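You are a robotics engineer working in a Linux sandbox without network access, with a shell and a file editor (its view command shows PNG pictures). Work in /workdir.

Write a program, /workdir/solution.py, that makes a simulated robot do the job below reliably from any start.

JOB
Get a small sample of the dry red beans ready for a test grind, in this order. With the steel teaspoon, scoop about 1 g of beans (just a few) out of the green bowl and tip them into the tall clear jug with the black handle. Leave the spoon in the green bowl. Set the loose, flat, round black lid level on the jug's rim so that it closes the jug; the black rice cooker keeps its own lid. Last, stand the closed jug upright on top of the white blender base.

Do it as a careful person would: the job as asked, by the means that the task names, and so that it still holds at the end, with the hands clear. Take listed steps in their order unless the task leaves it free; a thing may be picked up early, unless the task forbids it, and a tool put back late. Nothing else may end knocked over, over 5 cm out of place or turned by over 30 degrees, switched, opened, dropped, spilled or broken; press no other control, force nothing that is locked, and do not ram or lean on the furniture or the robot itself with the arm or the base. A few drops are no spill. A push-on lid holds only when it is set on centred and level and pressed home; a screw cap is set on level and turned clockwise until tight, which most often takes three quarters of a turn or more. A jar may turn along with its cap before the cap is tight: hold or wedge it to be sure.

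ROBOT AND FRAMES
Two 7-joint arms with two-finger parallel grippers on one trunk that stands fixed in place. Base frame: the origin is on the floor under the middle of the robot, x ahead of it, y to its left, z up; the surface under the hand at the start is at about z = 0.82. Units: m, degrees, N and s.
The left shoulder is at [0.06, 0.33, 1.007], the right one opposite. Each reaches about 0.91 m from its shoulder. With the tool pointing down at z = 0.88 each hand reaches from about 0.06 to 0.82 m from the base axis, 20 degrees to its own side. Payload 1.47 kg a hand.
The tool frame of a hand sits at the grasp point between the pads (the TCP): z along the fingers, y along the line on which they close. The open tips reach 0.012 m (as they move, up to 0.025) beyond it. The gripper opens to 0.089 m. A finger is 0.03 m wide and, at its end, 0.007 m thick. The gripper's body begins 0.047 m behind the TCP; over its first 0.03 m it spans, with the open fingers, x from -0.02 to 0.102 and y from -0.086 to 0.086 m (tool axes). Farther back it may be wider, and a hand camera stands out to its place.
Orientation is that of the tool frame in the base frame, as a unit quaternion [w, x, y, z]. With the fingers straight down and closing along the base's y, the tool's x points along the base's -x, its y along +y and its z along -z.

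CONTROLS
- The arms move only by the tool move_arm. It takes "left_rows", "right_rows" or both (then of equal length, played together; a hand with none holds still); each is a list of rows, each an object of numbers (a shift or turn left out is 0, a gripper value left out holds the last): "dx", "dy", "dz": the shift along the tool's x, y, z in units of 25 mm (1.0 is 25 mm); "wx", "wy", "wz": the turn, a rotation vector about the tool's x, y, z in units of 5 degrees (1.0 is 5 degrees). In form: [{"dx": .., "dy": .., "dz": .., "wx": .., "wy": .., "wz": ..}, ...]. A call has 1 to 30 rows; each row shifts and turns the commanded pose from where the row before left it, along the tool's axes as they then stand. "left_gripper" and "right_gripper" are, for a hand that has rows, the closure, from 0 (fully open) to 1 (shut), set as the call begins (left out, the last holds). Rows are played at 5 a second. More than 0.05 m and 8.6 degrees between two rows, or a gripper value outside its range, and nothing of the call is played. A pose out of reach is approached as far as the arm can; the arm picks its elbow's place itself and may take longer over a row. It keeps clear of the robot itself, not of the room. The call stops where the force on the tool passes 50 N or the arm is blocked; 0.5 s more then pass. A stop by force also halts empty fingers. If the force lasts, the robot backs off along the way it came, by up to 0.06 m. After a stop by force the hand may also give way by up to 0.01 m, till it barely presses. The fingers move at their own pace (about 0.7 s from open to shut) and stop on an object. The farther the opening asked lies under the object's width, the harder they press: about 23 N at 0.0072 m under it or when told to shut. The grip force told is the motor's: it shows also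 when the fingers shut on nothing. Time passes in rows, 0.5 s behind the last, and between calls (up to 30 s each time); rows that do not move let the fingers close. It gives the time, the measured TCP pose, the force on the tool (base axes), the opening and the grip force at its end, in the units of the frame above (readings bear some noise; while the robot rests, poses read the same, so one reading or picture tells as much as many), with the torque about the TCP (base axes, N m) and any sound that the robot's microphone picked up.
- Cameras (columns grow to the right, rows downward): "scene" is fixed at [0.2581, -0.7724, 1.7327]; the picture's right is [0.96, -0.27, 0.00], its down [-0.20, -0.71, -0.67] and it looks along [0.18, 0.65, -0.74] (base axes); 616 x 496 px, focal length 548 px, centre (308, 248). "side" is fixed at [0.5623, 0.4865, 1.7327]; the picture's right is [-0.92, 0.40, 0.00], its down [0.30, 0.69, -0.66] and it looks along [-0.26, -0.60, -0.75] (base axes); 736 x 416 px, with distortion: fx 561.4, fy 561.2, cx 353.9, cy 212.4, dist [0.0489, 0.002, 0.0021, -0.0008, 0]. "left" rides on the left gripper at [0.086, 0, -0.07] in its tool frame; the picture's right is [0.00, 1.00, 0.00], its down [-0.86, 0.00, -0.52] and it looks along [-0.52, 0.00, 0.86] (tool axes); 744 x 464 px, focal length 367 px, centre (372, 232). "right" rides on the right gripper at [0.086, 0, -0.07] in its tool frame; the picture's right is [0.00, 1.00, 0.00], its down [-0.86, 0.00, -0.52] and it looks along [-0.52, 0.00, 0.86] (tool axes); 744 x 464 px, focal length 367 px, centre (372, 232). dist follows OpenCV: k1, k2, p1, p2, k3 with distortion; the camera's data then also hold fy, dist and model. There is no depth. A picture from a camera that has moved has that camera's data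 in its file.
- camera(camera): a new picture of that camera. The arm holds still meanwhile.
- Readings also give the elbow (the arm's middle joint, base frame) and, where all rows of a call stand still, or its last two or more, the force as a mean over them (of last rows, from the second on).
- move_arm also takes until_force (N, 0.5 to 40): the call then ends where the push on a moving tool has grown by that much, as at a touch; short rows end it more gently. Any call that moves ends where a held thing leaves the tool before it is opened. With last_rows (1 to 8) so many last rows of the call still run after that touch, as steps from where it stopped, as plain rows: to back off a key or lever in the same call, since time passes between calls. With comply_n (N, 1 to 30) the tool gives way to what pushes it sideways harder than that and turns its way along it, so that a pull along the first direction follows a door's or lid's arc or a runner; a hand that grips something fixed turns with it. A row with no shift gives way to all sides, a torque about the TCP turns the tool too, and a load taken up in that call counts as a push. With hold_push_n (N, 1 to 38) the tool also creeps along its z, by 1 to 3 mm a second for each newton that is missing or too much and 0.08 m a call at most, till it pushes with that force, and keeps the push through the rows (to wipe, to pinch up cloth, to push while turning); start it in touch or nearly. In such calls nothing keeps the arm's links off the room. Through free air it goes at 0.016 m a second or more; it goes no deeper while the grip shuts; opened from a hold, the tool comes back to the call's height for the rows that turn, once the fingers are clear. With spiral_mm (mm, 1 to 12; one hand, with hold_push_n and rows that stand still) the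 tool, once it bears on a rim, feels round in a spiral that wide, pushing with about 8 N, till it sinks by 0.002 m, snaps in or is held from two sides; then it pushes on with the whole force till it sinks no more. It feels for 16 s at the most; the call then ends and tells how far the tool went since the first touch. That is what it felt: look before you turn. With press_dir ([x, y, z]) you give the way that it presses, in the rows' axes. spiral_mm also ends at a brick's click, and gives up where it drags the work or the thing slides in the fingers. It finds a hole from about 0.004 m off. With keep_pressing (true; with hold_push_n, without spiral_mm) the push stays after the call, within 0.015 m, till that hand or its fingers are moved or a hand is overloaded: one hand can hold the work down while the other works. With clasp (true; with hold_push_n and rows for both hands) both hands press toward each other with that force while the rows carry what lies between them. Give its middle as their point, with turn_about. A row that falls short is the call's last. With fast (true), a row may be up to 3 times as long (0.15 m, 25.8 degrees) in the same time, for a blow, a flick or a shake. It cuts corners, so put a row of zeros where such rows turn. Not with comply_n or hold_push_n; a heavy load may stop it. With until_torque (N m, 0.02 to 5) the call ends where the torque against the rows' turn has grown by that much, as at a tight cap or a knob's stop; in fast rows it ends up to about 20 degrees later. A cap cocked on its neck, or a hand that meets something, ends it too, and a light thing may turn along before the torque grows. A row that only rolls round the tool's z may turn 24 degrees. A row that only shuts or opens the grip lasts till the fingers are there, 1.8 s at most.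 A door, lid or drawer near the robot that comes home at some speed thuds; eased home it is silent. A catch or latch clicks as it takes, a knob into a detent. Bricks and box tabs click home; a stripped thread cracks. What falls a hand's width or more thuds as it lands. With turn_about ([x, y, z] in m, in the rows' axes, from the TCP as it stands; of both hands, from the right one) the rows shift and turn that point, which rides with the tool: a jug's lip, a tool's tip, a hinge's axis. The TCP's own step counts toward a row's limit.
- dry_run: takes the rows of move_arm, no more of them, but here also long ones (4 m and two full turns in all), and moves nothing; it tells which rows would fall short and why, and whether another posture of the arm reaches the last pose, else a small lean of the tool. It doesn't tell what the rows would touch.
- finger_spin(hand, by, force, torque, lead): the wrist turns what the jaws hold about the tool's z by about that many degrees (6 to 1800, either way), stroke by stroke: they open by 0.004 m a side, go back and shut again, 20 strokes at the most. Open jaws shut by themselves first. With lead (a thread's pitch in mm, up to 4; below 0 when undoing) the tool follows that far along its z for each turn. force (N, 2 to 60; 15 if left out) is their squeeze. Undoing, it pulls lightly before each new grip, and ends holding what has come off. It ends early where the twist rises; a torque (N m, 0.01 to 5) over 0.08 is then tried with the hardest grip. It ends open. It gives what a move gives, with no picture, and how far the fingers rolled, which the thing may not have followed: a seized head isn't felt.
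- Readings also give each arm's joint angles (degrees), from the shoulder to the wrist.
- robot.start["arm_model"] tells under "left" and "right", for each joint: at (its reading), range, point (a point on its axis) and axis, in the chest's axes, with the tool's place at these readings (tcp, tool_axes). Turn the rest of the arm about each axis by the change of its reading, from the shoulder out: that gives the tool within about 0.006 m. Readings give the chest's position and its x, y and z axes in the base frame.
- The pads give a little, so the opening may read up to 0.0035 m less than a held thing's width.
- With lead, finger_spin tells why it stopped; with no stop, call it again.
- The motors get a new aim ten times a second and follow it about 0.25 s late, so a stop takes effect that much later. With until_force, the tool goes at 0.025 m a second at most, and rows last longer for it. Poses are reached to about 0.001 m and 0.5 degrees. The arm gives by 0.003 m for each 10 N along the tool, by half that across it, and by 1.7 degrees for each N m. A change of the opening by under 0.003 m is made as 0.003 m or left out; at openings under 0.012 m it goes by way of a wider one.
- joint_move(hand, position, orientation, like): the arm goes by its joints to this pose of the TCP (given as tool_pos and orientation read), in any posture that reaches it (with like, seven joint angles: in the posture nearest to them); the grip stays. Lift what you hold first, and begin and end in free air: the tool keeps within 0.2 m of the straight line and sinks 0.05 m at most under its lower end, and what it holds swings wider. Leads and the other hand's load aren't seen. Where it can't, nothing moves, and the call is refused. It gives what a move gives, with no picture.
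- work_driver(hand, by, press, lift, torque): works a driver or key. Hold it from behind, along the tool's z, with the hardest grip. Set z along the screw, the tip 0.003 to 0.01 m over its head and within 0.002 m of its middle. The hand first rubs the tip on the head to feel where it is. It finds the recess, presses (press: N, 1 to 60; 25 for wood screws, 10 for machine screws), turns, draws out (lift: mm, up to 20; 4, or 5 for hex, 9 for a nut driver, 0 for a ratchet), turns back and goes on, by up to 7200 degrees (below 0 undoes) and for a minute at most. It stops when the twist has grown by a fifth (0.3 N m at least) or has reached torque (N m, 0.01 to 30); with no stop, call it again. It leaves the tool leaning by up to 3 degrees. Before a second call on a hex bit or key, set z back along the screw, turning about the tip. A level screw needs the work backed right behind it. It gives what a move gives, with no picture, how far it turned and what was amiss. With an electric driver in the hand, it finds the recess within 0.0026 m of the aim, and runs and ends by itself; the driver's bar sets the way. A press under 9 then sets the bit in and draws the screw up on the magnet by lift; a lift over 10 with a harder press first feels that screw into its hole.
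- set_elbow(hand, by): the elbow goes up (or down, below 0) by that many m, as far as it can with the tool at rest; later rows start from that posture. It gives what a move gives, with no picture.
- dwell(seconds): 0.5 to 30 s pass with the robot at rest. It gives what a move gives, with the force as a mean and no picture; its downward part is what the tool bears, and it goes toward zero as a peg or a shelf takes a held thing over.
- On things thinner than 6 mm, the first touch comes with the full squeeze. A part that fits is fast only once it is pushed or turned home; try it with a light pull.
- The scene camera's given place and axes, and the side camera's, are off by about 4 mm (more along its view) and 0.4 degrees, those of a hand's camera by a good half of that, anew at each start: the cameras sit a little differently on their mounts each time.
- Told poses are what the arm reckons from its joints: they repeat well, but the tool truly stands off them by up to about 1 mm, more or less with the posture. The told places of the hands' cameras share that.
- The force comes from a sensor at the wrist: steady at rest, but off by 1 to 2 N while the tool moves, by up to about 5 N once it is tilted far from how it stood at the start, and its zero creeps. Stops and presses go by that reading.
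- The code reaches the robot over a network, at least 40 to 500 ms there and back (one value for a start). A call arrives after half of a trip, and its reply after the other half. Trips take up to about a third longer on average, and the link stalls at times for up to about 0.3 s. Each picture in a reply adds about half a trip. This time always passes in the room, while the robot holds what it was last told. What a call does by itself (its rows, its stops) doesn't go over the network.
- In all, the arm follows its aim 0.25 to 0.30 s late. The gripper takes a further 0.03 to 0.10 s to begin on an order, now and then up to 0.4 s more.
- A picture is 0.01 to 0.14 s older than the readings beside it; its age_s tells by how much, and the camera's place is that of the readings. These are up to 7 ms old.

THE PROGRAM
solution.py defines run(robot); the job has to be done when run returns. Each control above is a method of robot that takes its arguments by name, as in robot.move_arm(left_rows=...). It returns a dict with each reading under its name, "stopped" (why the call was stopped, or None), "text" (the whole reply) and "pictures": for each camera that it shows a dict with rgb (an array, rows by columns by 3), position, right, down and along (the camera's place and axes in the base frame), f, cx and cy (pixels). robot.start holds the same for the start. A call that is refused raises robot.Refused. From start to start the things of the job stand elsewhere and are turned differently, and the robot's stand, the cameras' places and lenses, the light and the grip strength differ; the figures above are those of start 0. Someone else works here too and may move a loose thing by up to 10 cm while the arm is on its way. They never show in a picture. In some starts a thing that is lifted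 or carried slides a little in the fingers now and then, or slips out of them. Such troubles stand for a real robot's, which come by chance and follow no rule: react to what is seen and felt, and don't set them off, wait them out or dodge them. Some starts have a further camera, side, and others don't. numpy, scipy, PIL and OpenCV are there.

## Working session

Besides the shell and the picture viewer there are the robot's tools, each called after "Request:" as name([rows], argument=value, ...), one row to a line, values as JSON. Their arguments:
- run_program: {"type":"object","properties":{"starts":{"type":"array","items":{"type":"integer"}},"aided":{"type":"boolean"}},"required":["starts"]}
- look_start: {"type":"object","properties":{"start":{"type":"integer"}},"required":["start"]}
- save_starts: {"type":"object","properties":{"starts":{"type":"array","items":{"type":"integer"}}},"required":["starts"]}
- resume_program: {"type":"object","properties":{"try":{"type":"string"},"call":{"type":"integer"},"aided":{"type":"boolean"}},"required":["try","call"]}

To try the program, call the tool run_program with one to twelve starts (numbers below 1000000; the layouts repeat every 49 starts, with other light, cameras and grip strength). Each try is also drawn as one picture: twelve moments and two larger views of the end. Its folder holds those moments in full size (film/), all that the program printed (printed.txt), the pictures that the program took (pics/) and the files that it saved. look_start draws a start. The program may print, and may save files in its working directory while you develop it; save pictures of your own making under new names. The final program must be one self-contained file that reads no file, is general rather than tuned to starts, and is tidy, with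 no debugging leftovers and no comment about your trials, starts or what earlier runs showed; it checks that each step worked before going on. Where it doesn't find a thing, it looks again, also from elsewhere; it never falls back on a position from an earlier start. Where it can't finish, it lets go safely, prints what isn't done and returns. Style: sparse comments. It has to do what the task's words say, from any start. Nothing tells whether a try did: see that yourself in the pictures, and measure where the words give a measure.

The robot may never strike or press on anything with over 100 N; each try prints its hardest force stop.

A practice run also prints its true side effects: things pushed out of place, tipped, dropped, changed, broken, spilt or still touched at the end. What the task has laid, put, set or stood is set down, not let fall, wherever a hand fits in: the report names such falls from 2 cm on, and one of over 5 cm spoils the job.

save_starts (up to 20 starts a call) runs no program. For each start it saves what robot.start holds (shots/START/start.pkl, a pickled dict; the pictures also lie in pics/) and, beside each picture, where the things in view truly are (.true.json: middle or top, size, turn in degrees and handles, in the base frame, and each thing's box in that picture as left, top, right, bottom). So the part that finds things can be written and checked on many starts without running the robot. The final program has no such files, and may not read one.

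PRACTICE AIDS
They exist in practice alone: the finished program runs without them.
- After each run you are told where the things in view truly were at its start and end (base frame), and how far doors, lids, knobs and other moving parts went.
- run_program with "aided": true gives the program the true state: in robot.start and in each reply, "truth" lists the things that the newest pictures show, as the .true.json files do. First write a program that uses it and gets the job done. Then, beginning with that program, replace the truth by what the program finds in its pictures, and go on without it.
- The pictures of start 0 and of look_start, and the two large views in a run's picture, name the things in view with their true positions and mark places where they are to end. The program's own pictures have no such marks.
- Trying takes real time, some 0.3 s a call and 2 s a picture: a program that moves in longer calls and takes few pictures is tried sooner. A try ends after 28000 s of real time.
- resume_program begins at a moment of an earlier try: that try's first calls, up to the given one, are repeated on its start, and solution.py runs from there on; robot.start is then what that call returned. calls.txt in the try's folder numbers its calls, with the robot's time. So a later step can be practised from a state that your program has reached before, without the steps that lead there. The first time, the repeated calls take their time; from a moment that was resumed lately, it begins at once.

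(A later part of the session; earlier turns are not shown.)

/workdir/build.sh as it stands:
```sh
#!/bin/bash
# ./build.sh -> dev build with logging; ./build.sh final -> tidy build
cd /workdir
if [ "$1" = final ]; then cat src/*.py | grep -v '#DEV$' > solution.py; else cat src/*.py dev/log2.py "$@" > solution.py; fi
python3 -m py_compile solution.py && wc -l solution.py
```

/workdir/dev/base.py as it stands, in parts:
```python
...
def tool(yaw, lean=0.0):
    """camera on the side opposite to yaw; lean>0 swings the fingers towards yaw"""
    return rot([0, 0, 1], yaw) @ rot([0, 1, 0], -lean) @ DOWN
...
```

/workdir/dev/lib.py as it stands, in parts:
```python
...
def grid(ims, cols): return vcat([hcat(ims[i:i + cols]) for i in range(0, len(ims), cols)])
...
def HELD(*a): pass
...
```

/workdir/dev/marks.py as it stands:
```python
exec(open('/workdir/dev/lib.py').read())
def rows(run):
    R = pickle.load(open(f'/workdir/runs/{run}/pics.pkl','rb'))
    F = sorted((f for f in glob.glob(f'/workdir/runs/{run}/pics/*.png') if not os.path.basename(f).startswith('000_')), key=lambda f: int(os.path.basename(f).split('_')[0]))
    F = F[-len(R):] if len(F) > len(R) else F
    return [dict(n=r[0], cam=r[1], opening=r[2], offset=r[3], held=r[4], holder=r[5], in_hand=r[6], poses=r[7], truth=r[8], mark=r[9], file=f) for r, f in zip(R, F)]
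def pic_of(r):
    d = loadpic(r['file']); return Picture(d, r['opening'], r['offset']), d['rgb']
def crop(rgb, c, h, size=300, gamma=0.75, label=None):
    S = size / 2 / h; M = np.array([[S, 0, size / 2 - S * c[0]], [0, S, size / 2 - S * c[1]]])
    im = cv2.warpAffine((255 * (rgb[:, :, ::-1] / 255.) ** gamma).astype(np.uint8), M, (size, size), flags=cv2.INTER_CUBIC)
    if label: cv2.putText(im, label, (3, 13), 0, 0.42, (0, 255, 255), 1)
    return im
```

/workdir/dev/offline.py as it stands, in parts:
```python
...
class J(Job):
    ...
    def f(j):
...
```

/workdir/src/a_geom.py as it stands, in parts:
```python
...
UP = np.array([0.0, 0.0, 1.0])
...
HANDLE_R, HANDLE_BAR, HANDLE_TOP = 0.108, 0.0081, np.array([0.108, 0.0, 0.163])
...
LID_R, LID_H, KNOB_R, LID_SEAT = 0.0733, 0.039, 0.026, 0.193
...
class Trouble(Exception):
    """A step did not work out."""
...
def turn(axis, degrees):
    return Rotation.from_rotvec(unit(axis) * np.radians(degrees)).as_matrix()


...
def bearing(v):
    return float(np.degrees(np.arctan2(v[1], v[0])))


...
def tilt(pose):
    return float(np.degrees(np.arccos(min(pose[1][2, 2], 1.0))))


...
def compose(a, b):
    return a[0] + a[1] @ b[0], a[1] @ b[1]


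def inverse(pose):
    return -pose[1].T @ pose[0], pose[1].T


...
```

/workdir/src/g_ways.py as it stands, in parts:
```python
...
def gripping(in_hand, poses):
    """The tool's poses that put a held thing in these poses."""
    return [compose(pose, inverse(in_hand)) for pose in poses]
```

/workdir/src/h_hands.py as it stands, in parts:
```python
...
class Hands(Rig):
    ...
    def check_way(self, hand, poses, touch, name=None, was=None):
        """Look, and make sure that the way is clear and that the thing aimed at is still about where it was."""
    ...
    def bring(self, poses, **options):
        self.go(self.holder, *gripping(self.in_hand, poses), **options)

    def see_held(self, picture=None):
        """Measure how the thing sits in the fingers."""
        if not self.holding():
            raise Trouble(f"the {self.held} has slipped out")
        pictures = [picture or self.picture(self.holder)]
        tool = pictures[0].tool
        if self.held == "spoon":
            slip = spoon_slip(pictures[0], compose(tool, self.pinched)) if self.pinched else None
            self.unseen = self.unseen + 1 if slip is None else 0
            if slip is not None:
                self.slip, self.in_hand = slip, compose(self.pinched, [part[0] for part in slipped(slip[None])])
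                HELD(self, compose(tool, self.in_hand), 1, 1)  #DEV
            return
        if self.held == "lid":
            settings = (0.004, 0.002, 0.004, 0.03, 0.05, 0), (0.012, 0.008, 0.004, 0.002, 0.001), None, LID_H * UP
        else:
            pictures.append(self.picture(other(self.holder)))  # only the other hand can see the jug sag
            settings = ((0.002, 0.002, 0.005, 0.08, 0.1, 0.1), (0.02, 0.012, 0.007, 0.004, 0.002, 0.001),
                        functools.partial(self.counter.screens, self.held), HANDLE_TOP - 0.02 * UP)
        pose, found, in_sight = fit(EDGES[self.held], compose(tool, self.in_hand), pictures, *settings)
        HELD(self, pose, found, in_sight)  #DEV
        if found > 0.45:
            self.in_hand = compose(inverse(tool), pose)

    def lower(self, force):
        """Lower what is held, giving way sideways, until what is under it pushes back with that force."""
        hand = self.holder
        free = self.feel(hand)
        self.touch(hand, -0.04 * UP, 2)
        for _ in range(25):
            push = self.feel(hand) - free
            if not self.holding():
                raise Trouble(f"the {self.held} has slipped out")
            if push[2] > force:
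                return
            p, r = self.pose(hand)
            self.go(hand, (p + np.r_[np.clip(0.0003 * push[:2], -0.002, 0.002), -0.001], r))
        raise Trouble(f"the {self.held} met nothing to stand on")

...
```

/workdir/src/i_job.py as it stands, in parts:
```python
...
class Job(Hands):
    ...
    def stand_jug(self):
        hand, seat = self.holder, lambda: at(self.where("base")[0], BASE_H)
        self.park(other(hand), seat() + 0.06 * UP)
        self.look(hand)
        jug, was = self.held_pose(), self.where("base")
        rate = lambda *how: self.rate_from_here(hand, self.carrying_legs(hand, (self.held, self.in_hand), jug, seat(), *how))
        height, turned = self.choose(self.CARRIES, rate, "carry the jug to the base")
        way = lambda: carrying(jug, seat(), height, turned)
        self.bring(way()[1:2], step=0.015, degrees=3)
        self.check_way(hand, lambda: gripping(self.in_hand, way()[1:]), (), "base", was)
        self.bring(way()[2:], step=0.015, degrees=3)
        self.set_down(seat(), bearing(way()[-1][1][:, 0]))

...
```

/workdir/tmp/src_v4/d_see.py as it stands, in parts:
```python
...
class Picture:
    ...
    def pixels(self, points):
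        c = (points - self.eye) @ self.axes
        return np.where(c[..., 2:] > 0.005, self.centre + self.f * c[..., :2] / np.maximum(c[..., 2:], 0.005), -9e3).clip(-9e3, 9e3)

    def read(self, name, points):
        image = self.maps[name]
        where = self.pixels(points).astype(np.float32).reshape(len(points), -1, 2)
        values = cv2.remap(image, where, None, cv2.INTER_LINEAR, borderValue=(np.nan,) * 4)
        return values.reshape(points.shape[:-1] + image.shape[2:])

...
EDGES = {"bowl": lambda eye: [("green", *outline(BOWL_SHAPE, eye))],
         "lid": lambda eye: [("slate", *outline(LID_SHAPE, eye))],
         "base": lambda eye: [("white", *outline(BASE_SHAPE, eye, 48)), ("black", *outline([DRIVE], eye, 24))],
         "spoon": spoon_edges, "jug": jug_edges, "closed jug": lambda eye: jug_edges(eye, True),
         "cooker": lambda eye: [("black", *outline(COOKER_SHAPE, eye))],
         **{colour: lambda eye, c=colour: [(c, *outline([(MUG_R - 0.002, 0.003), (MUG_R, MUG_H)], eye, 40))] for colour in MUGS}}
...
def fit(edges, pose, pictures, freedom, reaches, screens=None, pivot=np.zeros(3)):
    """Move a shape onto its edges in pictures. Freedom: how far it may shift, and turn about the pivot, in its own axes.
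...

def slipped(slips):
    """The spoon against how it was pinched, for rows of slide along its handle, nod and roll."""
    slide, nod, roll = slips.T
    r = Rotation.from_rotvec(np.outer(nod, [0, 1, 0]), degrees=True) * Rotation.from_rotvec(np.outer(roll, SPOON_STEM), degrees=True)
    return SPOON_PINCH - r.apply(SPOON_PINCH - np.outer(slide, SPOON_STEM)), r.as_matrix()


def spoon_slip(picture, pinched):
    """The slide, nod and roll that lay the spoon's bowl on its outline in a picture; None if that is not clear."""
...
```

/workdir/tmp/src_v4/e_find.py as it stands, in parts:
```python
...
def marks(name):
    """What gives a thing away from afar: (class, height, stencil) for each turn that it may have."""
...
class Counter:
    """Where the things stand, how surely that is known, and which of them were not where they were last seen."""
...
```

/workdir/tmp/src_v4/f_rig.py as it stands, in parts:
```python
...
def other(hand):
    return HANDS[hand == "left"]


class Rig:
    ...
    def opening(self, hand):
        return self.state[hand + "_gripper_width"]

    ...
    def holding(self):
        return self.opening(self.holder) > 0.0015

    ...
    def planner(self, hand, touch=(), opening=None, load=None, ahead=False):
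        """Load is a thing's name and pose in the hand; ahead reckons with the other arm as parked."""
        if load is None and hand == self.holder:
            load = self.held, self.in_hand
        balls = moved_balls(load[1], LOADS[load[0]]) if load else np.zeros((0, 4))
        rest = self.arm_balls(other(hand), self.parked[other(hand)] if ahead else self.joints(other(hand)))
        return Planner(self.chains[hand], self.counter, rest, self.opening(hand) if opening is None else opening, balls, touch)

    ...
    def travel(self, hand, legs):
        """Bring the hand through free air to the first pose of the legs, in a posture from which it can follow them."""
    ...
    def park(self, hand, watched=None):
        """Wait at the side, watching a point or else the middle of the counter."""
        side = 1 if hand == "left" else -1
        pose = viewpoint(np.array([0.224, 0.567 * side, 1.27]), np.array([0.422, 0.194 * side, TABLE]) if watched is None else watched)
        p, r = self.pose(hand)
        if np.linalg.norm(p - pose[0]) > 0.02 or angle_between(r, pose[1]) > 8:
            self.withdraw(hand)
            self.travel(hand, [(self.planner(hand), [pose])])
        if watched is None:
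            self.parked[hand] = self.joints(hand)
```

Request:
resume_program(try="020_start7", call=259, aided=true)

```text
start 7: the program crashed; ended at 429 s after 34 calls; force stops 0; side effects: blender jug is still touched; picture: runs/024_start7/film.png
truly, at the start (base frame, m): teaspoon middle [0.381, 0.25, 0.827], turned 179.0 degrees; plastic bowl middle [0.272, -0.188, 0.85], turned -126.0 degrees; blender jug middle [0.445, 0.12, 0.923], turned 180.0 degrees; blender lid middle [0.506, -0.221, 0.839], turned 39.0 degrees; blender middle [0.684, 0.038, 0.895], turned -132.0 degrees; rice cooker lid middle [0.663, 0.34, 1.035], turned -90.0 degrees; plastic mug middle [0.348, 0.336, 0.868], turned 20.0 degrees; blender speed dial middle [0.615, 0.099, 0.905], turned to 0.0 degrees (shut 0.0, open 120.0); blender drive middle [0.684, 0.038, 0.966], turned to -0.0 degrees (shut 0.0, open 180.0)
truly, at the end (base frame, m): teaspoon middle [0.246, -0.171, 0.865], turned -30.0 degrees; plastic bowl middle [0.272, -0.188, 0.85], turned -126.0 degrees; blender jug middle [0.372, -0.02, 0.933], turned 154.0 degrees; blender lid middle [0.395, -0.058, 1.036], turned 16.0 degrees; blender middle [0.684, 0.038, 0.895], turned -132.0 degrees; blender speed dial middle [0.615, 0.099, 0.905], turned to 0.0 degrees (shut 0.0, open 120.0); plastic mug middle [0.348, 0.336, 0.868], turned 20.0 degrees; blender drive middle [0.684, 0.038, 0.966], turned to -0.0 degrees (shut 0.0, open 180.0); rice cooker heat dial middle [0.533, 0.34, 0.872], turned to 210.0 degrees (shut 210.0, open 0.0); plastic mug middle [0.348, 0.596, 0.868], turned 20.0 degrees; plastic mug middle [0.448, 0.466, 0.868], turned 20.0 degrees
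truly, parts that move: blender speed dial turns from 0 (shut) to 120 (open) degrees: 0 at the start, 0 to 0 on the way, 0 at the end; blender drive turns from 0 (shut) to 180 (open) degrees: -0 at the start, -0 to -0 on the way, -0 at the end; rice cooker heat dial turns from 210 (shut) to 0 (open) degrees: 210 at the start, 210 to 210 on the way, 210 at the end
(9, 20) right [0.302 0.005 1.005] [ 0.12 -0.93 -0.34]
up4 t=414 w=0.0179 g=27.9 T=[0.02, 0.88, -0.3] ([0.385, 0.0, 0.959], -179.0, 5, [0.849, 1.07])
up t=417 w=0.0179 g=27.6 T=[-0.05, 0.87, -0.3] ([0.385, 0.001, 1.034], -179.0, 5, [0.923, 1.145])
up t=420 w=0.0179 g=27.8 T=[0.22, 0.77, -0.29] ([0.375, -0.026, 1.097], 155.0, 19, [0.964, 1.231])
   est [0.405 0.011 1.008] 5.4 179.0
down t=424 w=0.0179 g=28.3 T=[0.24, 0.76, -0.26] ([0.374, -0.026, 0.947], 155.0, 19, [0.814, 1.081])
Traceback (most recent call last):
  File "solution.py", line 1942, in run
    job.set_down(at(p, 0), bearing(r[:, 0])); show(job, 'set')
    ~~~~~~~~~~~~^^^^^^^^^^^^^^^^^^^^^^^^^^^^
  File "solution.py", line 1340, in set_down
    self.creep(hand, *gripping(self.in_hand, [(place + height * UP, attitude(yaw))]))
    ~~~~~~~~~~^^^^^^^^^^^^^^^^^^^^^^^^^^^^^^^^^^^^^^^^^^^^^^^^^^^^^^^^^^^^^^^^^^^^^^^
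  File "solution.py", line 958, in creep
    self.go(hand, *poses, step=0.01, degrees=4, until_force=4)
    ~~~~~~~^^^^^^^^^^^^^^^^^^^^^^^^^^^^^^^^^^^^^^^^^^^^^^^^^^^
  File "solution.py", line 955, in go
    raise Trouble(f"the {hand} hand did not get where it should ({stopped})")
<run_path>.Trouble: the right hand did not get where it should (stopped in row 2 (right hand): the force on the tool changed by as much as was asked; the commanded pose now lies on the row's line, as far along as the tool got)
```

```bash
cd /workdir; grep "held\|camera" runs/024_start7/log.txt | cut -c1-230 | tail -22; cat > tmp/t30.py <<'EOF'
exec(open('/workdir/dev/marks.py').read())
run=sys.argv[1]; R={r['n']:r for r in rows(run)}; ims=[]
G=HANDLE_TOP-0.02*UP
for pair in sys.argv[2:]:
    rs=[R[int(n)] for n in pair.split(',')]; P=[pic_of(r) for r in rs]; pics=[p for p,_ in P]; r=rs[0]; name=r['held']
    c=Counter(); c.poses=r['poses']; tool=pics[0].tool; was=compose(tool,r['in_hand'])
    t=[x['truth']['blender jug'] for x in rs if 'blender jug' in x['truth']][0]
    F=lambda pose,reaches=(0.02,0.012,0.007,0.004,0.002,0.001): fit(EDGES[name],pose,pics,(0.002,0.002,0.005,0.08,0.1,0.1),reaches,functools.partial(c.screens,name),G)
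    t0=time.time(); res=[(F(was),0,0)]; print(pair,'true',t['centre'],t['yaw'],t['tilt'],t['foot_top_z'])
    grip=was[0]+was[1]@G
    for nod in range(-45,46,15):
        for twist in range(-60,61,20):
            q=turn(tool[1][:,1],nod)@was[1]@turn(UP,twist)
            res.append((F((grip-q@G,q)),nod,twist))
    d=lambda x:f"{x[1:]} f={x[0][1]:.2f} s={x[0][2]:.2f} foot={x[0][0][0].round(3)} yaw={bearing(x[0][0][1][:,0]):.0f} tilt={tilt(x[0][0]):.0f}"
    print('  first',d(res[0]),f'{time.time()-t0:.1f}s'); res.sort(key=lambda x:-x[0][1]*x[0][2])
    for x in res[:4]: print('  ',d(x))
    p,rr=res[0][0][0]
    for pic,rgb in P:
        im=np.ascontiguousarray((255*(rgb[:,:,::-1]/255.)**0.7).astype(np.uint8))
        for kind,pts,nrm in EDGES[name](rr.T@(pic.eye-p)):
            for u in pic.pixels(p+pts@rr.T): cv2.circle(im,tuple(int(v) for v in np.round(u)),1,(0,255,0),-1)
        ims.append(cv2.resize(im,None,fx=0.8,fy=0.8,interpolation=cv2.INTER_AREA))
cv2.imwrite('tmp/m.png',grid(ims,2))
EOF
```

```text
  [4] camera right
  [5] camera left
  [7] camera right
  [8] camera left
  [12] camera right
  [14] camera right
  [15] camera left
   held closed jug f=0.72 s=0.33 shift=[4.6, -14.3, -1.7] turn=[-5.1, -1.7, 1.0] at=[0.404, 0.0115, 0.8579] ypr=[179.1, -2.2, -5.1] true=[0.385, 0.0, 0.959] -179.0 tilt=5 z=[0.849, 1.07]
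  [17] camera left
  [20] camera left
  [23] camera left
  [24] camera right
  [25] camera left
   held closed jug f=0.28 s=0.28 shift=[-1.0, -5.9, 5.5] turn=[-2.9, 0.6, -1.5] at=[0.406, 0.0159, 1.0137] ypr=[177.5, -1.8, -7.8] true=[0.375, -0.026, 1.097] 155.0 tilt=19 z=[0.964, 1.231]
  [28] camera left
  [29] camera right
  [30] camera left
   held closed jug f=0.30 s=0.32 shift=[-0.4, -17.2, 7.0] turn=[-5.2, 0.3, 1.8] at=[0.4051, 0.0272, 0.8662] ypr=[-179.1, -1.7, -10.4] true=[0.374, -0.026, 0.947] 155.0 tilt=19 z=[0.814, 1.081]
  [32] camera right
  [33] camera left
   held closed jug f=0.22 s=0.26 shift=[-6.9, -1.7, 11.9] turn=[-3.3, 3.0, -3.5] at=[0.4113, 0.013, 0.8614] ypr=[175.4, 2.8, -3.4] true=[0.371, -0.018, 0.941] 154.0 tilt=14 z=[0.815, 1.066]
```

```bash
cd /workdir; python3 tmp/t30.py 024_start7 14,15 24,25
```

```text
14,15 true [0.384, 0.0, 0.96] -179.0 5 [0.849, 1.07]
  first (0, 0) f=0.51 s=0.51 foot=[0.404 0.012 0.858] yaw=179 tilt=6 2.3s
   (0, 0) f=0.51 s=0.51 foot=[0.404 0.012 0.858] yaw=179 tilt=6
   (0, 0) f=0.51 s=0.51 foot=[0.404 0.012 0.858] yaw=179 tilt=6
   (-15, 0) f=0.47 s=0.52 foot=[0.4   0.025 0.856] yaw=-179 tilt=10
   (-15, -20) f=0.42 s=0.52 foot=[0.398 0.004 0.85 ] yaw=171 tilt=9
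24,25 true [0.375, -0.026, 1.097] 155.0 19 [0.964, 1.231]
  first (0, 0) f=0.26 s=0.32 foot=[0.406 0.015 1.013] yaw=177 tilt=8 2.2s
   (-15, -20) f=0.45 s=0.45 foot=[0.393 0.016 1.001] yaw=158 tilt=23
   (-15, -40) f=0.42 s=0.47 foot=[ 0.383 -0.003  0.994] yaw=151 tilt=20
   (-30, 0) f=0.41 s=0.38 foot=[0.38  0.088 1.026] yaw=-174 tilt=37
   (-15, 0) f=0.31 s=0.39 foot=[0.403 0.048 1.015] yaw=172 tilt=26
```

View /workdir/tmp/m.png

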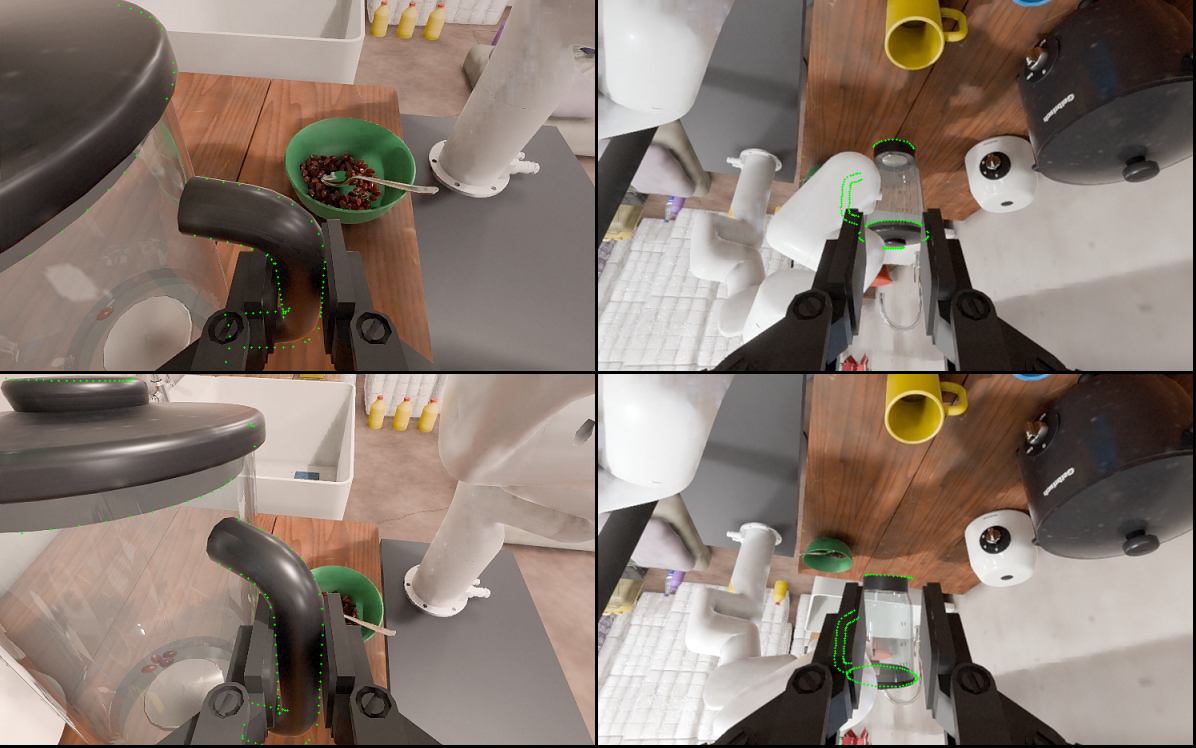

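```bash
cd /workdir; python3 - <<'EOF'
s=open('src/h_hands.py').read()
old=s[s.index("    def see_held(self"):s.index("    def lower(self")]
new='''    def see_held(self, picture=None):
        """Measure how the thing sits in the fingers."""
        if not self.holding():
            raise Trouble(f"the {self.held} has slipped out")
        picture = picture or self.picture(self.holder)
        if self.held == "spoon":
            slip = spoon_slip(picture, compose(picture.tool, self.pinched)) if self.pinched else None
            self.unseen = self.unseen + 1 if slip is None else 0
            if slip is not None:
                self.slip, self.in_hand = slip, compose(self.pinched, [part[0] for part in slipped(slip[None])])
                HELD(self, compose(picture.tool, self.in_hand), 1, 1)  #DEV
            return
        pose = compose(picture.tool, self.in_hand)
        if self.held == "lid":
            pose, found, _ = fit(EDGES["lid"], pose, [picture], (0.004, 0.002, 0.004, 0.03, 0.05, 0), (0.012, 0.008, 0.004, 0.002, 0.001), None, LID_H * UP)
        else:
            pose, found, _ = hanging_jug(self.held, pose, [picture, self.picture(other(self.holder))], functools.partial(self.counter.screens, self.held))
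        HELD(self, pose, found, _)  #DEV
        if found > 0.4:
            self.in_hand = compose(inverse(picture.tool), pose)

'''
open('src/h_hands.py','w').write(s.replace(old,new))
s=open('src/d_see.py').read()
s=s.replace('''def slipped(slips):''','''def hanging_jug(name, pose, pictures, screens):
    """Fit a jug that hangs by its handle; if it is not as it was, try the ways in which it can swing between the pads."""
    pivot, closing = HANDLE_TOP - 0.02 * UP, pictures[0].tool[1][:, 1]
    fitted = lambda start: fit(EDGES[name], start, pictures, (0.002, 0.002, 0.005, 0.08, 0.1, 0.1), (0.02, 0.012, 0.007, 0.004, 0.002, 0.001), screens, pivot)
    best = fitted(pose)
    if best[1] < 0.5:
        swung = [turn(closing, nod) @ pose[1] @ turn(UP, twist) for nod in range(-45, 46, 15) for twist in range(-60, 61, 20)]
        fits = [fitted((pose[0] + (pose[1] - r) @ pivot, r)) for r in swung]
        best = fitted(max(fits, key=lambda f: f[1] * np.sqrt(f[2]))[0])
    return best


def slipped(slips):''')
open('src/d_see.py','w').write(s)
s=open('src/f_rig.py').read()
s=s.replace('''            self.travel(hand, [(self.planner(hand), [pose])])
        if watched is None:''','''            self.travel(hand, [(self.planner(hand), [pose])])
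        if hand != self.holder and self.opening(hand) < 0.08:
            self.grip(hand, 0.089)
        if watched is None:''')
open('src/f_rig.py','w').write(s)
s=open('src/i_job.py').read()
s=s.replace('''        self.check_way(hand, lambda: gripping(self.in_hand, way()[1:]), (), "base", was)
''','''        self.see_held(self.check_way(hand, lambda: gripping(self.in_hand, way()[1:]), (), "base", was))
        self.bring(way()[1:2], step=0.015, degrees=3)
''')
open('src/i_job.py','w').write(s)
EOF
export OMP_NUM_THREADS=1; (python3 dev/offline.py $(seq 0 2 48) > tmp/a.txt 2>&1 &  python3 dev/offline.py $(seq 1 2 47) > tmp/b.txt 2>&1; wait); sort -n tmp/a.txt tmp/b.txt | cut -c1-260
```

```text
0 ok cpu13 reac(L,-15,-15,0.0,0)0.7
1 ok cpu10 reac(L,15,0,0.0,180)0.65
2 ok cpu22 reac(R,-15,-15,0.0,180)0.13
3 ok cpu40 scoo(120,(60,72,0))0.2
4 ok cpu10 reac(L,-15,-15,0.0,0)0.7
5 ok cpu16
6 ok cpu7
7 ok cpu26
8 ok cpu14
9 ok cpu16
10 ok cpu14 take(L,12,0)0.23
11 ok cpu13
12 ok cpu10
13 ok cpu17
14 ok cpu18
15 ok cpu13 reac(R,25,25,-0.025,0)0.55
16 ok cpu18
17 ok cpu16
18 ok cpu13
19 ok cpu14 reac(L,15,0,-0.025,0)0.57
20 ok cpu22 take(L,135,-30,0)0.19
21 ok cpu21
22 ok cpu9
23 ok cpu26
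24 ok cpu18
25 ok cpu8
26 ok cpu16
27 ok cpu14 reac(L,-15,-15,0.0,0)0.7 put(R,-1,6,0,0.19,0)0.11
28 ok cpu19 scoo(30,(0,35,85))0.08 scoo(30,(0,35,85))-0.1
29 ok cpu18 scoo(30,(30,35,85))0.22 put(R,1,9,20,0.19,-110)-0.01
30 ok cpu12
31 ok cpu7
32 ok cpu14 take(L,12,0)0.2
33 ok cpu7
34 ok cpu11
35 ok cpu10
36 ok cpu16
37 ok cpu20
38 ok cpu9
39 ok cpu14
40 ok cpu10
41 ok cpu12 reac(L,-15,-15,0.0,0)0.7
42 ok cpu10 scoo(0,(0,35,85))0.22
43 ok cpu13
44 ok cpu23
45 ok cpu19
46 ok cpu9
47 ok cpu6
48 ok cpu12
```

```bash
cd /workdir; ./build.sh
```

```text
1916 solution.py
```

Request:
run_program(starts=[7,2,5,10,11,12,13,14,15,16,27,29], aided=true)

```text
start 7: the program ran to its end; ended at 452 s after 239 calls; force stops 1, the hardest at 60 N; side effects: blender jug is still touched; picture: runs/025_start7/film.png
truly, at the start (base frame, m): teaspoon middle [0.381, 0.25, 0.827], turned 179.0 degrees; plastic bowl middle [0.272, -0.188, 0.85], turned -126.0 degrees; blender jug middle [0.445, 0.12, 0.923], turned 180.0 degrees; blender lid middle [0.506, -0.221, 0.839], turned 39.0 degrees; blender middle [0.684, 0.038, 0.895], turned -132.0 degrees; rice cooker lid middle [0.663, 0.34, 1.035], turned -90.0 degrees; plastic mug middle [0.348, 0.336, 0.868], turned 20.0 degrees; blender speed dial middle [0.615, 0.099, 0.905], turned to 0.0 degrees (shut 0.0, open 120.0); blender drive middle [0.684, 0.038, 0.966], turned to -0.0 degrees (shut 0.0, open 180.0)
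truly, at the end (base frame, m): teaspoon middle [0.554, 0.14, 0.827], turned -29.0 degrees; plastic bowl middle [0.272, -0.188, 0.85], turned -126.0 degrees; blender jug middle [0.349, -0.011, 1.023], turned 164.0 degrees; blender lid middle [0.506, -0.221, 0.839], turned 39.0 degrees; blender middle [0.684, 0.038, 0.895], turned -132.0 degrees; blender drive middle [0.684, 0.038, 0.966], turned to -0.0 degrees (shut 0.0, open 180.0); blender speed dial middle [0.615, 0.099, 0.905], turned to 0.0 degrees (shut 0.0, open 120.0); plastic mug middle [0.348, 0.336, 0.868], turned 20.0 degrees; rice cooker heat dial middle [0.533, 0.34, 0.872], turned to 210.0 degrees (shut 210.0, open 0.0); rice cooker lid middle [0.663, 0.34, 1.035], turned -90.0 degrees
truly, parts that move: blender speed dial turns from 0 (shut) to 120 (open) degrees: 0 at the start, 0 to 0 on the way, 0 at the end; blender drive turns from 0 (shut) to 180 (open) degrees: -0 at the start, -0 to -0 on the way, -0 at the end; rice cooker heat dial turns from 210 (shut) to 0 (open) degrees: 210 at the start, 210 to 210 on the way, 210 at the end; right food cupboard door turns from 0 (shut) to 108 (open) degrees: 0 at the start, 0 to 0 on the way, 0 at the end
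While stopping: no clear way to put the jug down
While stopping: no clear way to put the jug down
While stopping: the left arm finds no clear way
Stopped: no clear way to put the jug down. Not done: leaving the spoon in the bowl, closing the jug, standing the jug on the base, moving the hands clear.

start 2: the program ran to its end; ended at 1092 s after 449 calls; force stops 0; side effects: teaspoon is still touched; picture: runs/025_start2/film.png
truly, at the start (base frame, m): teaspoon middle [0.256, 0.18, 0.827], turned 0.0 degrees; plastic bowl middle [0.346, 0.04, 0.85], turned 180.0 degrees; blender jug middle [0.401, 0.18, 0.923], turned 180.0 degrees; blender lid middle [0.453, -0.143, 0.839], turned -120.0 degrees; blender middle [0.651, 0.116, 0.895], turned 53.0 degrees; plastic mug middle [0.304, 0.396, 0.868], turned 20.0 degrees; rice cooker lid middle [0.619, 0.4, 1.035], turned -90.0 degrees
truly, at the end (base frame, m): teaspoon middle [0.131, -0.219, 0.746], turned 31.0 degrees; plastic bowl middle [0.346, 0.04, 0.85], turned 180.0 degrees; blender jug middle [0.401, 0.18, 0.923], turned 180.0 degrees; blender lid middle [0.453, -0.143, 0.839], turned -120.0 degrees; blender middle [0.651, 0.116, 0.895], turned 53.0 degrees; plastic mug middle [0.304, 0.396, 0.868], turned 20.0 degrees; plastic mug middle [0.404, 0.526, 0.868], turned 20.0 degrees; plastic mug middle [0.304, 0.656, 0.868], turned 20.0 degrees; rice cooker lid middle [0.619, 0.4, 1.035], turned -90.0 degrees; rice cooker heat dial middle [0.489, 0.4, 0.872], turned to 210.0 degrees (shut 210.0, open 0.0)
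truly, parts that move: rice cooker heat dial turns from 210 (shut) to 0 (open) degrees: 210 at the start, 210 to 210 on the way, 210 at the end; blender drive turns from 0 (shut) to 180 (open) degrees: -0 at the start, -0 to -0 on the way, -0 at the end; blender speed dial turns from 0 (shut) to 120 (open) degrees: 0 at the start, 0 to 0 on the way, 0 at the end; left food cupboard door turns from 0 (shut) to 108 (open) degrees: 0 at the start, 0 to 0 on the way, 0 at the end; kettle lid turns from 0 (shut) to 82 (open) degrees: -0 at the start, -0 to -0 on the way, -0 at the end
While stopping: cannot find the spoon
Stopped: cannot find the spoon. Not done: tipping the beans into the jug, leaving the spoon in the bowl, closing the jug, standing the jug on the base, moving the hands clear.

start 5: the program ran to its end; ended at 362 s after 240 calls; force stops 0; side effects: none; picture: runs/025_start5/film.png
truly, at the start (base frame, m): teaspoon middle [0.218, 0.129, 0.827], turned -72.0 degrees; plastic bowl middle [0.39, -0.162, 0.85], turned 180.0 degrees; blender jug middle [0.445, -0.022, 0.923], turned 180.0 degrees; blender lid middle [0.354, -0.358, 0.839], turned -128.0 degrees; blender middle [0.697, -0.096, 0.895], turned 73.0 degrees; plastic mug middle [0.348, 0.194, 0.868], turned 20.0 degrees; rice cooker lid middle [0.663, 0.198, 1.035], turned -90.0 degrees; rice cooker heat dial middle [0.533, 0.198, 0.872], turned to 210.0 degrees (shut 210.0, open 0.0); plastic mug middle [0.448, 0.324, 0.868], turned 20.0 degrees; rice cooker middle [0.663, 0.198, 0.915], turned -90.0 degrees; blender drive middle [0.697, -0.096, 0.966], turned to -0.0 degrees (shut 0.0, open 180.0)
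truly, at the end (base frame, m): teaspoon middle [0.417, -0.178, 0.864], turned 150.0 degrees; plastic bowl middle [0.39, -0.162, 0.85], turned 180.0 degrees; blender jug middle [0.67, -0.096, 1.073], turned 178.0 degrees; blender lid middle [0.695, -0.097, 1.182], turned -134.0 degrees; blender middle [0.697, -0.096, 0.895], turned 73.0 degrees; plastic mug middle [0.348, 0.454, 0.868], turned 20.0 degrees; plastic mug middle [0.448, 0.324, 0.868], turned 20.0 degrees
truly, parts that move: rice cooker heat dial turns from 210 (shut) to 0 (open) degrees: 210 at the start, 210 to 210 on the way, 210 at the end; blender drive turns from 0 (shut) to 180 (open) degrees: -0 at the start, -0 to -0 on the way, -0 at the end; blender speed dial turns from 0 (shut) to 120 (open) degrees: 0 at the start, 0 to 0 on the way, 0 at the end
Done, with 4 beans in the jug.

start 10: the program ran to its end; ended at 474 s after 313 calls; force stops 0; side effects: none; picture: runs/025_start10/film.png
truly, at the start (base frame, m): teaspoon middle [0.31, 0.12, 0.827], turned 160.0 degrees; plastic bowl middle [0.308, -0.013, 0.85], turned -180.0 degrees; blender jug middle [0.508, 0.056, 0.923], turned -86.0 degrees; blender lid middle [0.459, -0.221, 0.839], turned 74.0 degrees; blender middle [0.789, -0.039, 0.895], turned 173.0 degrees; plastic mug middle [0.398, 0.308, 0.868], turned 20.0 degrees
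truly, at the end (base frame, m): teaspoon middle [0.295, 0.013, 0.864], turned -60.0 degrees; plastic bowl middle [0.308, -0.013, 0.85], turned -180.0 degrees; blender jug middle [0.771, -0.039, 1.073], turned -157.0 degrees; blender lid middle [0.796, -0.029, 1.182], turned 3.0 degrees; blender middle [0.789, -0.039, 0.895], turned 173.0 degrees; plastic mug middle [0.398, 0.568, 0.868], turned 20.0 degrees; plastic mug middle [0.398, 0.308, 0.868], turned 20.0 degrees; plastic mug middle [0.498, 0.438, 0.868], turned 20.0 degrees
truly, parts that move: rice cooker heat dial turns from 210 (shut) to 0 (open) degrees: 210 at the start, 210 to 210 on the way, 210 at the end; blender drive turns from 0 (shut) to 180 (open) degrees: -0 at the start, -0 to -0 on the way, 0 at the end; blender speed dial turns from 0 (shut) to 120 (open) degrees: 0 at the start, 0 to 0 on the way, 0 at the end; left food cupboard door turns from 0 (shut) to 108 (open) degrees: 0 at the start, 0 to 0 on the way, 0 at the end; right food cupboard door turns from 0 (shut) to 108 (open) degrees: 0 at the start, 0 to 0 on the way, 0 at the end
Done, with 4 beans in the jug.

start 11: the program ran to its end; ended at 467 s after 279 calls; force stops 0; side effects: none; picture: runs/025_start11/film.png
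truly, at the start (base frame, m): teaspoon middle [0.284, 0.099, 0.827], turned 90.0 degrees; plastic bowl middle [0.352, -0.166, 0.85], turned -99.0 degrees; blender jug middle [0.495, -0.005, 0.923], turned 180.0 degrees; blender lid middle [0.398, -0.376, 0.839], turned 116.0 degrees; blender middle [0.803, -0.105, 0.895], turned 121.0 degrees; plastic mug middle [0.398, 0.211, 0.868], turned 20.0 degrees
truly, at the end (base frame, m): teaspoon middle [0.321, -0.167, 0.864], turned 0.0 degrees; plastic bowl middle [0.352, -0.166, 0.85], turned -99.0 degrees; blender jug middle [0.782, -0.099, 1.073], turned 133.0 degrees; blender lid middle [0.798, -0.12, 1.182], turned 68.0 degrees; blender middle [0.803, -0.105, 0.895], turned 121.0 degrees; plastic mug middle [0.398, 0.471, 0.868], turned 20.0 degrees; plastic mug middle [0.498, 0.341, 0.868], turned 20.0 degrees
truly, parts that move: rice cooker heat dial turns from 210 (shut) to 0 (open) degrees: 210 at the start, 210 to 210 on the way, 210 at the end; blender drive turns from 0 (shut) to 180 (open) degrees: -0.1 at the start, -0.1 to -0.1 on the way, -0.1 at the end; blender speed dial turns from 0 (shut) to 120 (open) degrees: -0 at the start, -0 to -0 on the way, 0 at the end
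Done, with 4 beans in the jug.

start 12: the program ran to its end; ended at 301 s after 210 calls; force stops 0; side effects: none; picture: runs/025_start12/film.png
truly, at the start (base frame, m): teaspoon middle [0.296, 0.246, 0.827], turned 162.0 degrees; plastic bowl middle [0.366, -0.127, 0.85], turned -35.0 degrees; blender jug middle [0.491, 0.124, 0.923], turned 164.0 degrees; blender lid middle [0.563, -0.225, 0.839], turned -169.0 degrees; blender middle [0.781, 0.141, 0.895], turned -134.0 degrees
truly, at the end (base frame, m): teaspoon middle [0.34, -0.111, 0.864], turned -30.0 degrees; plastic bowl middle [0.366, -0.127, 0.85], turned -35.0 degrees; blender jug middle [0.756, 0.144, 1.073], turned 162.0 degrees; blender lid middle [0.781, 0.136, 1.182], turned -172.0 degrees; blender middle [0.781, 0.141, 0.895], turned -134.0 degrees; plastic mug middle [0.398, 0.454, 0.868], turned 20.0 degrees; plastic mug middle [0.498, 0.584, 0.868], turned 20.0 degrees; plastic mug middle [0.398, 0.714, 0.868], turned 20.0 degrees
truly, parts that move: rice cooker heat dial turns from 210 (shut) to 0 (open) degrees: 210 at the start, 210 to 210 on the way, 210 at the end; blender speed dial turns from 0 (shut) to 120 (open) degrees: 0 at the start, 0 to 0 on the way, 0 at the end; blender drive turns from 0 (shut) to 180 (open) degrees: -0 at the start, -0 to -0 on the way, -0 at the end; right food cupboard door turns from 0 (shut) to 108 (open) degrees: 0 at the start, 0 to 0 on the way, 0 at the end; left food cupboard door turns from 0 (shut) to 108 (open) degrees: 0 at the start, 0 to 0 on the way, 0 at the end
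Done, with 4 beans in the jug.

start 13: the program ran to its end; ended at 305 s after 173 calls; force stops 0; side effects: none; picture: runs/025_start13/film.png
truly, at the start (base frame, m): teaspoon middle [0.258, 0.316, 0.827], turned -134.0 degrees; plastic bowl middle [0.39, 0.102, 0.85], turned 180.0 degrees; blender jug middle [0.445, 0.242, 0.923], turned -180.0 degrees; blender lid middle [0.316, -0.116, 0.839], turned 131.0 degrees; blender middle [0.72, 0.098, 0.895], turned 135.0 degrees
truly, at the end (base frame, m): teaspoon middle [0.358, 0.102, 0.865], turned 0.0 degrees; plastic bowl middle [0.39, 0.102, 0.85], turned 180.0 degrees; blender jug middle [0.696, 0.108, 1.073], turned -178.0 degrees; blender lid middle [0.721, 0.107, 1.182], turned 133.0 degrees; blender middle [0.72, 0.098, 0.895], turned 135.0 degrees; plastic mug middle [0.348, 0.458, 0.868], turned 20.0 degrees; plastic mug middle [0.448, 0.588, 0.868], turned 20.0 degrees; plastic mug middle [0.348, 0.718, 0.868], turned 20.0 degrees; rice cooker heat dial middle [0.533, 0.462, 0.872], turned to 210.0 degrees (shut 210.0, open 0.0); rice cooker lid middle [0.663, 0.462, 1.035], turned -90.0 degrees
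truly, parts that move: rice cooker heat dial turns from 210 (shut) to 0 (open) degrees: 210 at the start, 210 to 210 on the way, 210 at the end; blender drive turns from 0 (shut) to 180 (open) degrees: -0 at the start, -0 to -0 on the way, 0 at the end; blender speed dial turns from 0 (shut) to 120 (open) degrees: 0 at the start, 0 to 0 on the way, 0 at the end
Done, with 4 beans in the jug.

start 14: the program ran to its end; ended at 806 s after 466 calls; force stops 0; side effects: none; picture: runs/025_start14/film.png
truly, at the start (base frame, m): teaspoon middle [0.297, 0.074, 0.827], turned -159.0 degrees; plastic bowl middle [0.509, -0.154, 0.85], turned 81.0 degrees; blender jug middle [0.492, 0.168, 0.923], turned -9.0 degrees; blender lid middle [0.275, -0.34, 0.839], turned 23.0 degrees; blender middle [0.719, 0.047, 0.895], turned 98.0 degrees; plastic mug middle [0.412, 0.346, 0.868], turned 20.0 degrees
truly, at the end (base frame, m): teaspoon middle [0.511, -0.184, 0.865], turned 90.0 degrees; plastic bowl middle [0.511, -0.153, 0.85], turned 80.0 degrees; blender jug middle [0.721, 0.021, 1.073], turned -76.0 degrees; blender lid middle [0.714, 0.047, 1.182], turned -74.0 degrees; blender middle [0.719, 0.047, 0.895], turned 98.0 degrees; plastic mug middle [0.412, 0.606, 0.868], turned 20.0 degrees; plastic mug middle [0.412, 0.346, 0.868], turned 20.0 degrees; plastic mug middle [0.512, 0.476, 0.868], turned 20.0 degrees
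truly, parts that move: blender drive turns from 0 (shut) to 180 (open) degrees: -0 at the start, -0 to -0 on the way, 0 at the end; rice cooker heat dial turns from 210 (shut) to 0 (open) degrees: 210 at the start, 210 to 210 on the way, 210 at the end; blender speed dial turns from 0 (shut) to 120 (open) degrees: 0 at the start, 0 to 0 on the way, 0 at the end
Done, with 3 beans in the jug.

start 15: the program ran to its end; ended at 387 s after 240 calls; force stops 0; side effects: none; picture: runs/025_start15/film.png
truly, at the start (base frame, m): teaspoon middle [0.244, 0.277, 0.827], turned 83.0 degrees; plastic bowl middle [0.39, -0.077, 0.85], turned 180.0 degrees; blender jug middle [0.445, 0.063, 0.923], turned 180.0 degrees; blender lid middle [0.437, -0.386, 0.839], turned -141.0 degrees; blender middle [0.67, -0.104, 0.895], turned 164.0 degrees
truly, at the end (base frame, m): teaspoon middle [0.36, -0.077, 0.864], turned 1.0 degrees; plastic bowl middle [0.39, -0.077, 0.85], turned 180.0 degrees; blender jug middle [0.648, -0.102, 1.073], turned 179.0 degrees; blender lid middle [0.674, -0.103, 1.182], turned -141.0 degrees; blender middle [0.67, -0.104, 0.895], turned 164.0 degrees; plastic mug middle [0.348, 0.539, 0.868], turned 20.0 degrees; plastic mug middle [0.448, 0.409, 0.868], turned 20.0 degrees; plastic mug middle [0.348, 0.279, 0.868], turned 20.0 degrees
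truly, parts that move: blender drive turns from 0 (shut) to 180 (open) degrees: -0 at the start, -0 to -0 on the way, 0 at the end; blender speed dial turns from 0 (shut) to 120 (open) degrees: 0 at the start, 0 to 0 on the way, 0 at the end; rice cooker heat dial turns from 210 (shut) to 0 (open) degrees: 210 at the start, 210 to 210 on the way, 210 at the end; tap spout turns from 0 (shut) to 60 (open) degrees: 0 at the start, 0 to 0 on the way, 0 at the end; hot tap turns from 0 (shut) to 85 (open) degrees: 0 at the start, 0 to 0 on the way, 0 at the end; left food cupboard door turns from 0 (shut) to 108 (open) degrees: 0 at the start, 0 to 0 on the way, 0 at the end
Done, with 4 beans in the jug.

start 16: the program ran to its end; ended at 1286 s after 725 calls; force stops 0; side effects: none; picture: runs/025_start16/film.png
truly, at the start (base frame, m): teaspoon middle [0.325, 0.206, 0.827], turned 41.0 degrees; plastic bowl middle [0.44, -0.024, 0.85], turned 180.0 degrees; blender jug middle [0.495, 0.116, 0.923], turned -180.0 degrees; blender lid middle [0.37, -0.196, 0.839], turned 105.0 degrees; blender middle [0.767, -0.159, 0.895], turned 34.0 degrees; plastic mug middle [0.397, 0.332, 0.868], turned 20.0 degrees
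truly, at the end (base frame, m): teaspoon middle [0.411, -0.023, 0.864], turned 1.0 degrees; plastic bowl middle [0.442, -0.024, 0.85], turned -180.0 degrees; blender jug middle [0.74, -0.155, 1.073], turned -178.0 degrees; blender lid middle [0.767, -0.157, 1.182], turned 106.0 degrees; blender middle [0.767, -0.159, 0.895], turned 34.0 degrees; plastic mug middle [0.397, 0.592, 0.868], turned 20.0 degrees; plastic mug middle [0.397, 0.332, 0.868], turned 20.0 degrees; plastic mug middle [0.497, 0.462, 0.868], turned 20.0 degrees
truly, parts that move: rice cooker heat dial turns from 210 (shut) to 0 (open) degrees: 210 at the start, 210 to 210 on the way, 210 at the end; blender drive turns from 0 (shut) to 180 (open) degrees: -0 at the start, -0 to -0 on the way, -0 at the end; blender speed dial turns from 0 (shut) to 120 (open) degrees: 0 at the start, 0 to 0 on the way, 0 at the end; left food cupboard door turns from 0 (shut) to 108 (open) degrees: 0 at the start, 0 to 0 on the way, 0 at the end
Done, with 4 beans in the jug.

start 27: the program ran to its end; ended at 751 s after 441 calls; force stops 0; side effects: none; picture: runs/025_start27/film.png
truly, at the start (base frame, m): teaspoon middle [0.282, 0.214, 0.827], turned -74.0 degrees; plastic bowl middle [0.332, -0.044, 0.85], turned 60.0 degrees; blender jug middle [0.462, 0.198, 0.923], turned 112.0 degrees; blender lid middle [0.33, -0.32, 0.839], turned 70.0 degrees; blender middle [0.657, -0.115, 0.895], turned -126.0 degrees; blender drive middle [0.657, -0.115, 0.966], turned to -0.0 degrees (shut 0.0, open 180.0); blender speed dial middle [0.582, -0.061, 0.905], turned to 0.0 degrees (shut 0.0, open 120.0)
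truly, at the end (base frame, m): teaspoon middle [0.302, -0.044, 0.864], turned 1.0 degrees; plastic bowl middle [0.332, -0.044, 0.85], turned 60.0 degrees; blender jug middle [0.462, 0.198, 0.923], turned 112.0 degrees; blender lid middle [0.47, 0.176, 1.032], turned 70.0 degrees; blender middle [0.657, -0.115, 0.895], turned -126.0 degrees; plastic mug middle [0.384, 0.396, 0.868], turned 20.0 degrees; plastic mug middle [0.384, 0.656, 0.868], turned 20.0 degrees; plastic mug middle [0.484, 0.526, 0.868], turned 20.0 degrees; duster middle [0.55, -0.701, 1.459], its own corners [[0.534, -0.578, 1.355], [0.533, -0.812, 1.371], [0.571, -0.815, 1.355], [0.569, -0.583, 1.372]], 13% lying open
truly, parts that move: blender drive turns from 0 (shut) to 180 (open) degrees: -0 at the start, -0 to -0 on the way, -0 at the end; blender speed dial turns from 0 (shut) to 120 (open) degrees: 0 at the start, 0 to 0 on the way, 0 at the end; left food cupboard door turns from 0 (shut) to 108 (open) degrees: 0 at the start, 0 to 0 on the way, 0 at the end; right food cupboard door turns from 0 (shut) to 108 (open) degrees: 0 at the start, 0 to 0 on the way, 0 at the end; rice cooker heat dial turns from 210 (shut) to 0 (open) degrees: 210 at the start, 210 to 210 on the way, 210 at the end
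Stopped: the right hand did not get where it should (out of reach). Not done: standing the jug on the base, moving the hands clear.

start 29: the program ran to its end; ended at 152 s after 86 calls; force stops 0; side effects: none; picture: runs/025_start29/film.png
truly, at the start (base frame, m): teaspoon middle [0.296, 0.207, 0.827], turned -140.0 degrees; plastic bowl middle [0.508, -0.06, 0.85], turned 180.0 degrees; blender jug middle [0.554, 0.147, 0.923], turned 1.0 degrees; blender lid middle [0.416, -0.324, 0.839], turned 132.0 degrees; blender middle [0.802, 0.01, 0.895], turned 34.0 degrees; plastic mug middle [0.466, 0.296, 0.868], turned 20.0 degrees
truly, at the end (base frame, m): teaspoon middle [0.296, 0.207, 0.827], turned -140.0 degrees; plastic bowl middle [0.508, -0.06, 0.85], turned 180.0 degrees; blender jug middle [0.554, 0.147, 0.923], turned 1.0 degrees; blender lid middle [0.416, -0.324, 0.839], turned 132.0 degrees; blender middle [0.802, 0.01, 0.895], turned 34.0 degrees; plastic mug middle [0.466, 0.556, 0.868], turned 20.0 degrees; plastic mug middle [0.466, 0.296, 0.868], turned 20.0 degrees
truly, parts that move: rice cooker heat dial turns from 210 (shut) to 0 (open) degrees: 210 at the start, 210 to 210 on the way, 210 at the end; blender drive turns from 0 (shut) to 180 (open) degrees: -0 at the start, -0 to -0 on the way, -0 at the end
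Stopped: the jug is not where it was. Not done: tipping the beans into the jug, leaving the spoon in the bowl, closing the jug, standing the jug on the base, moving the hands clear.
```

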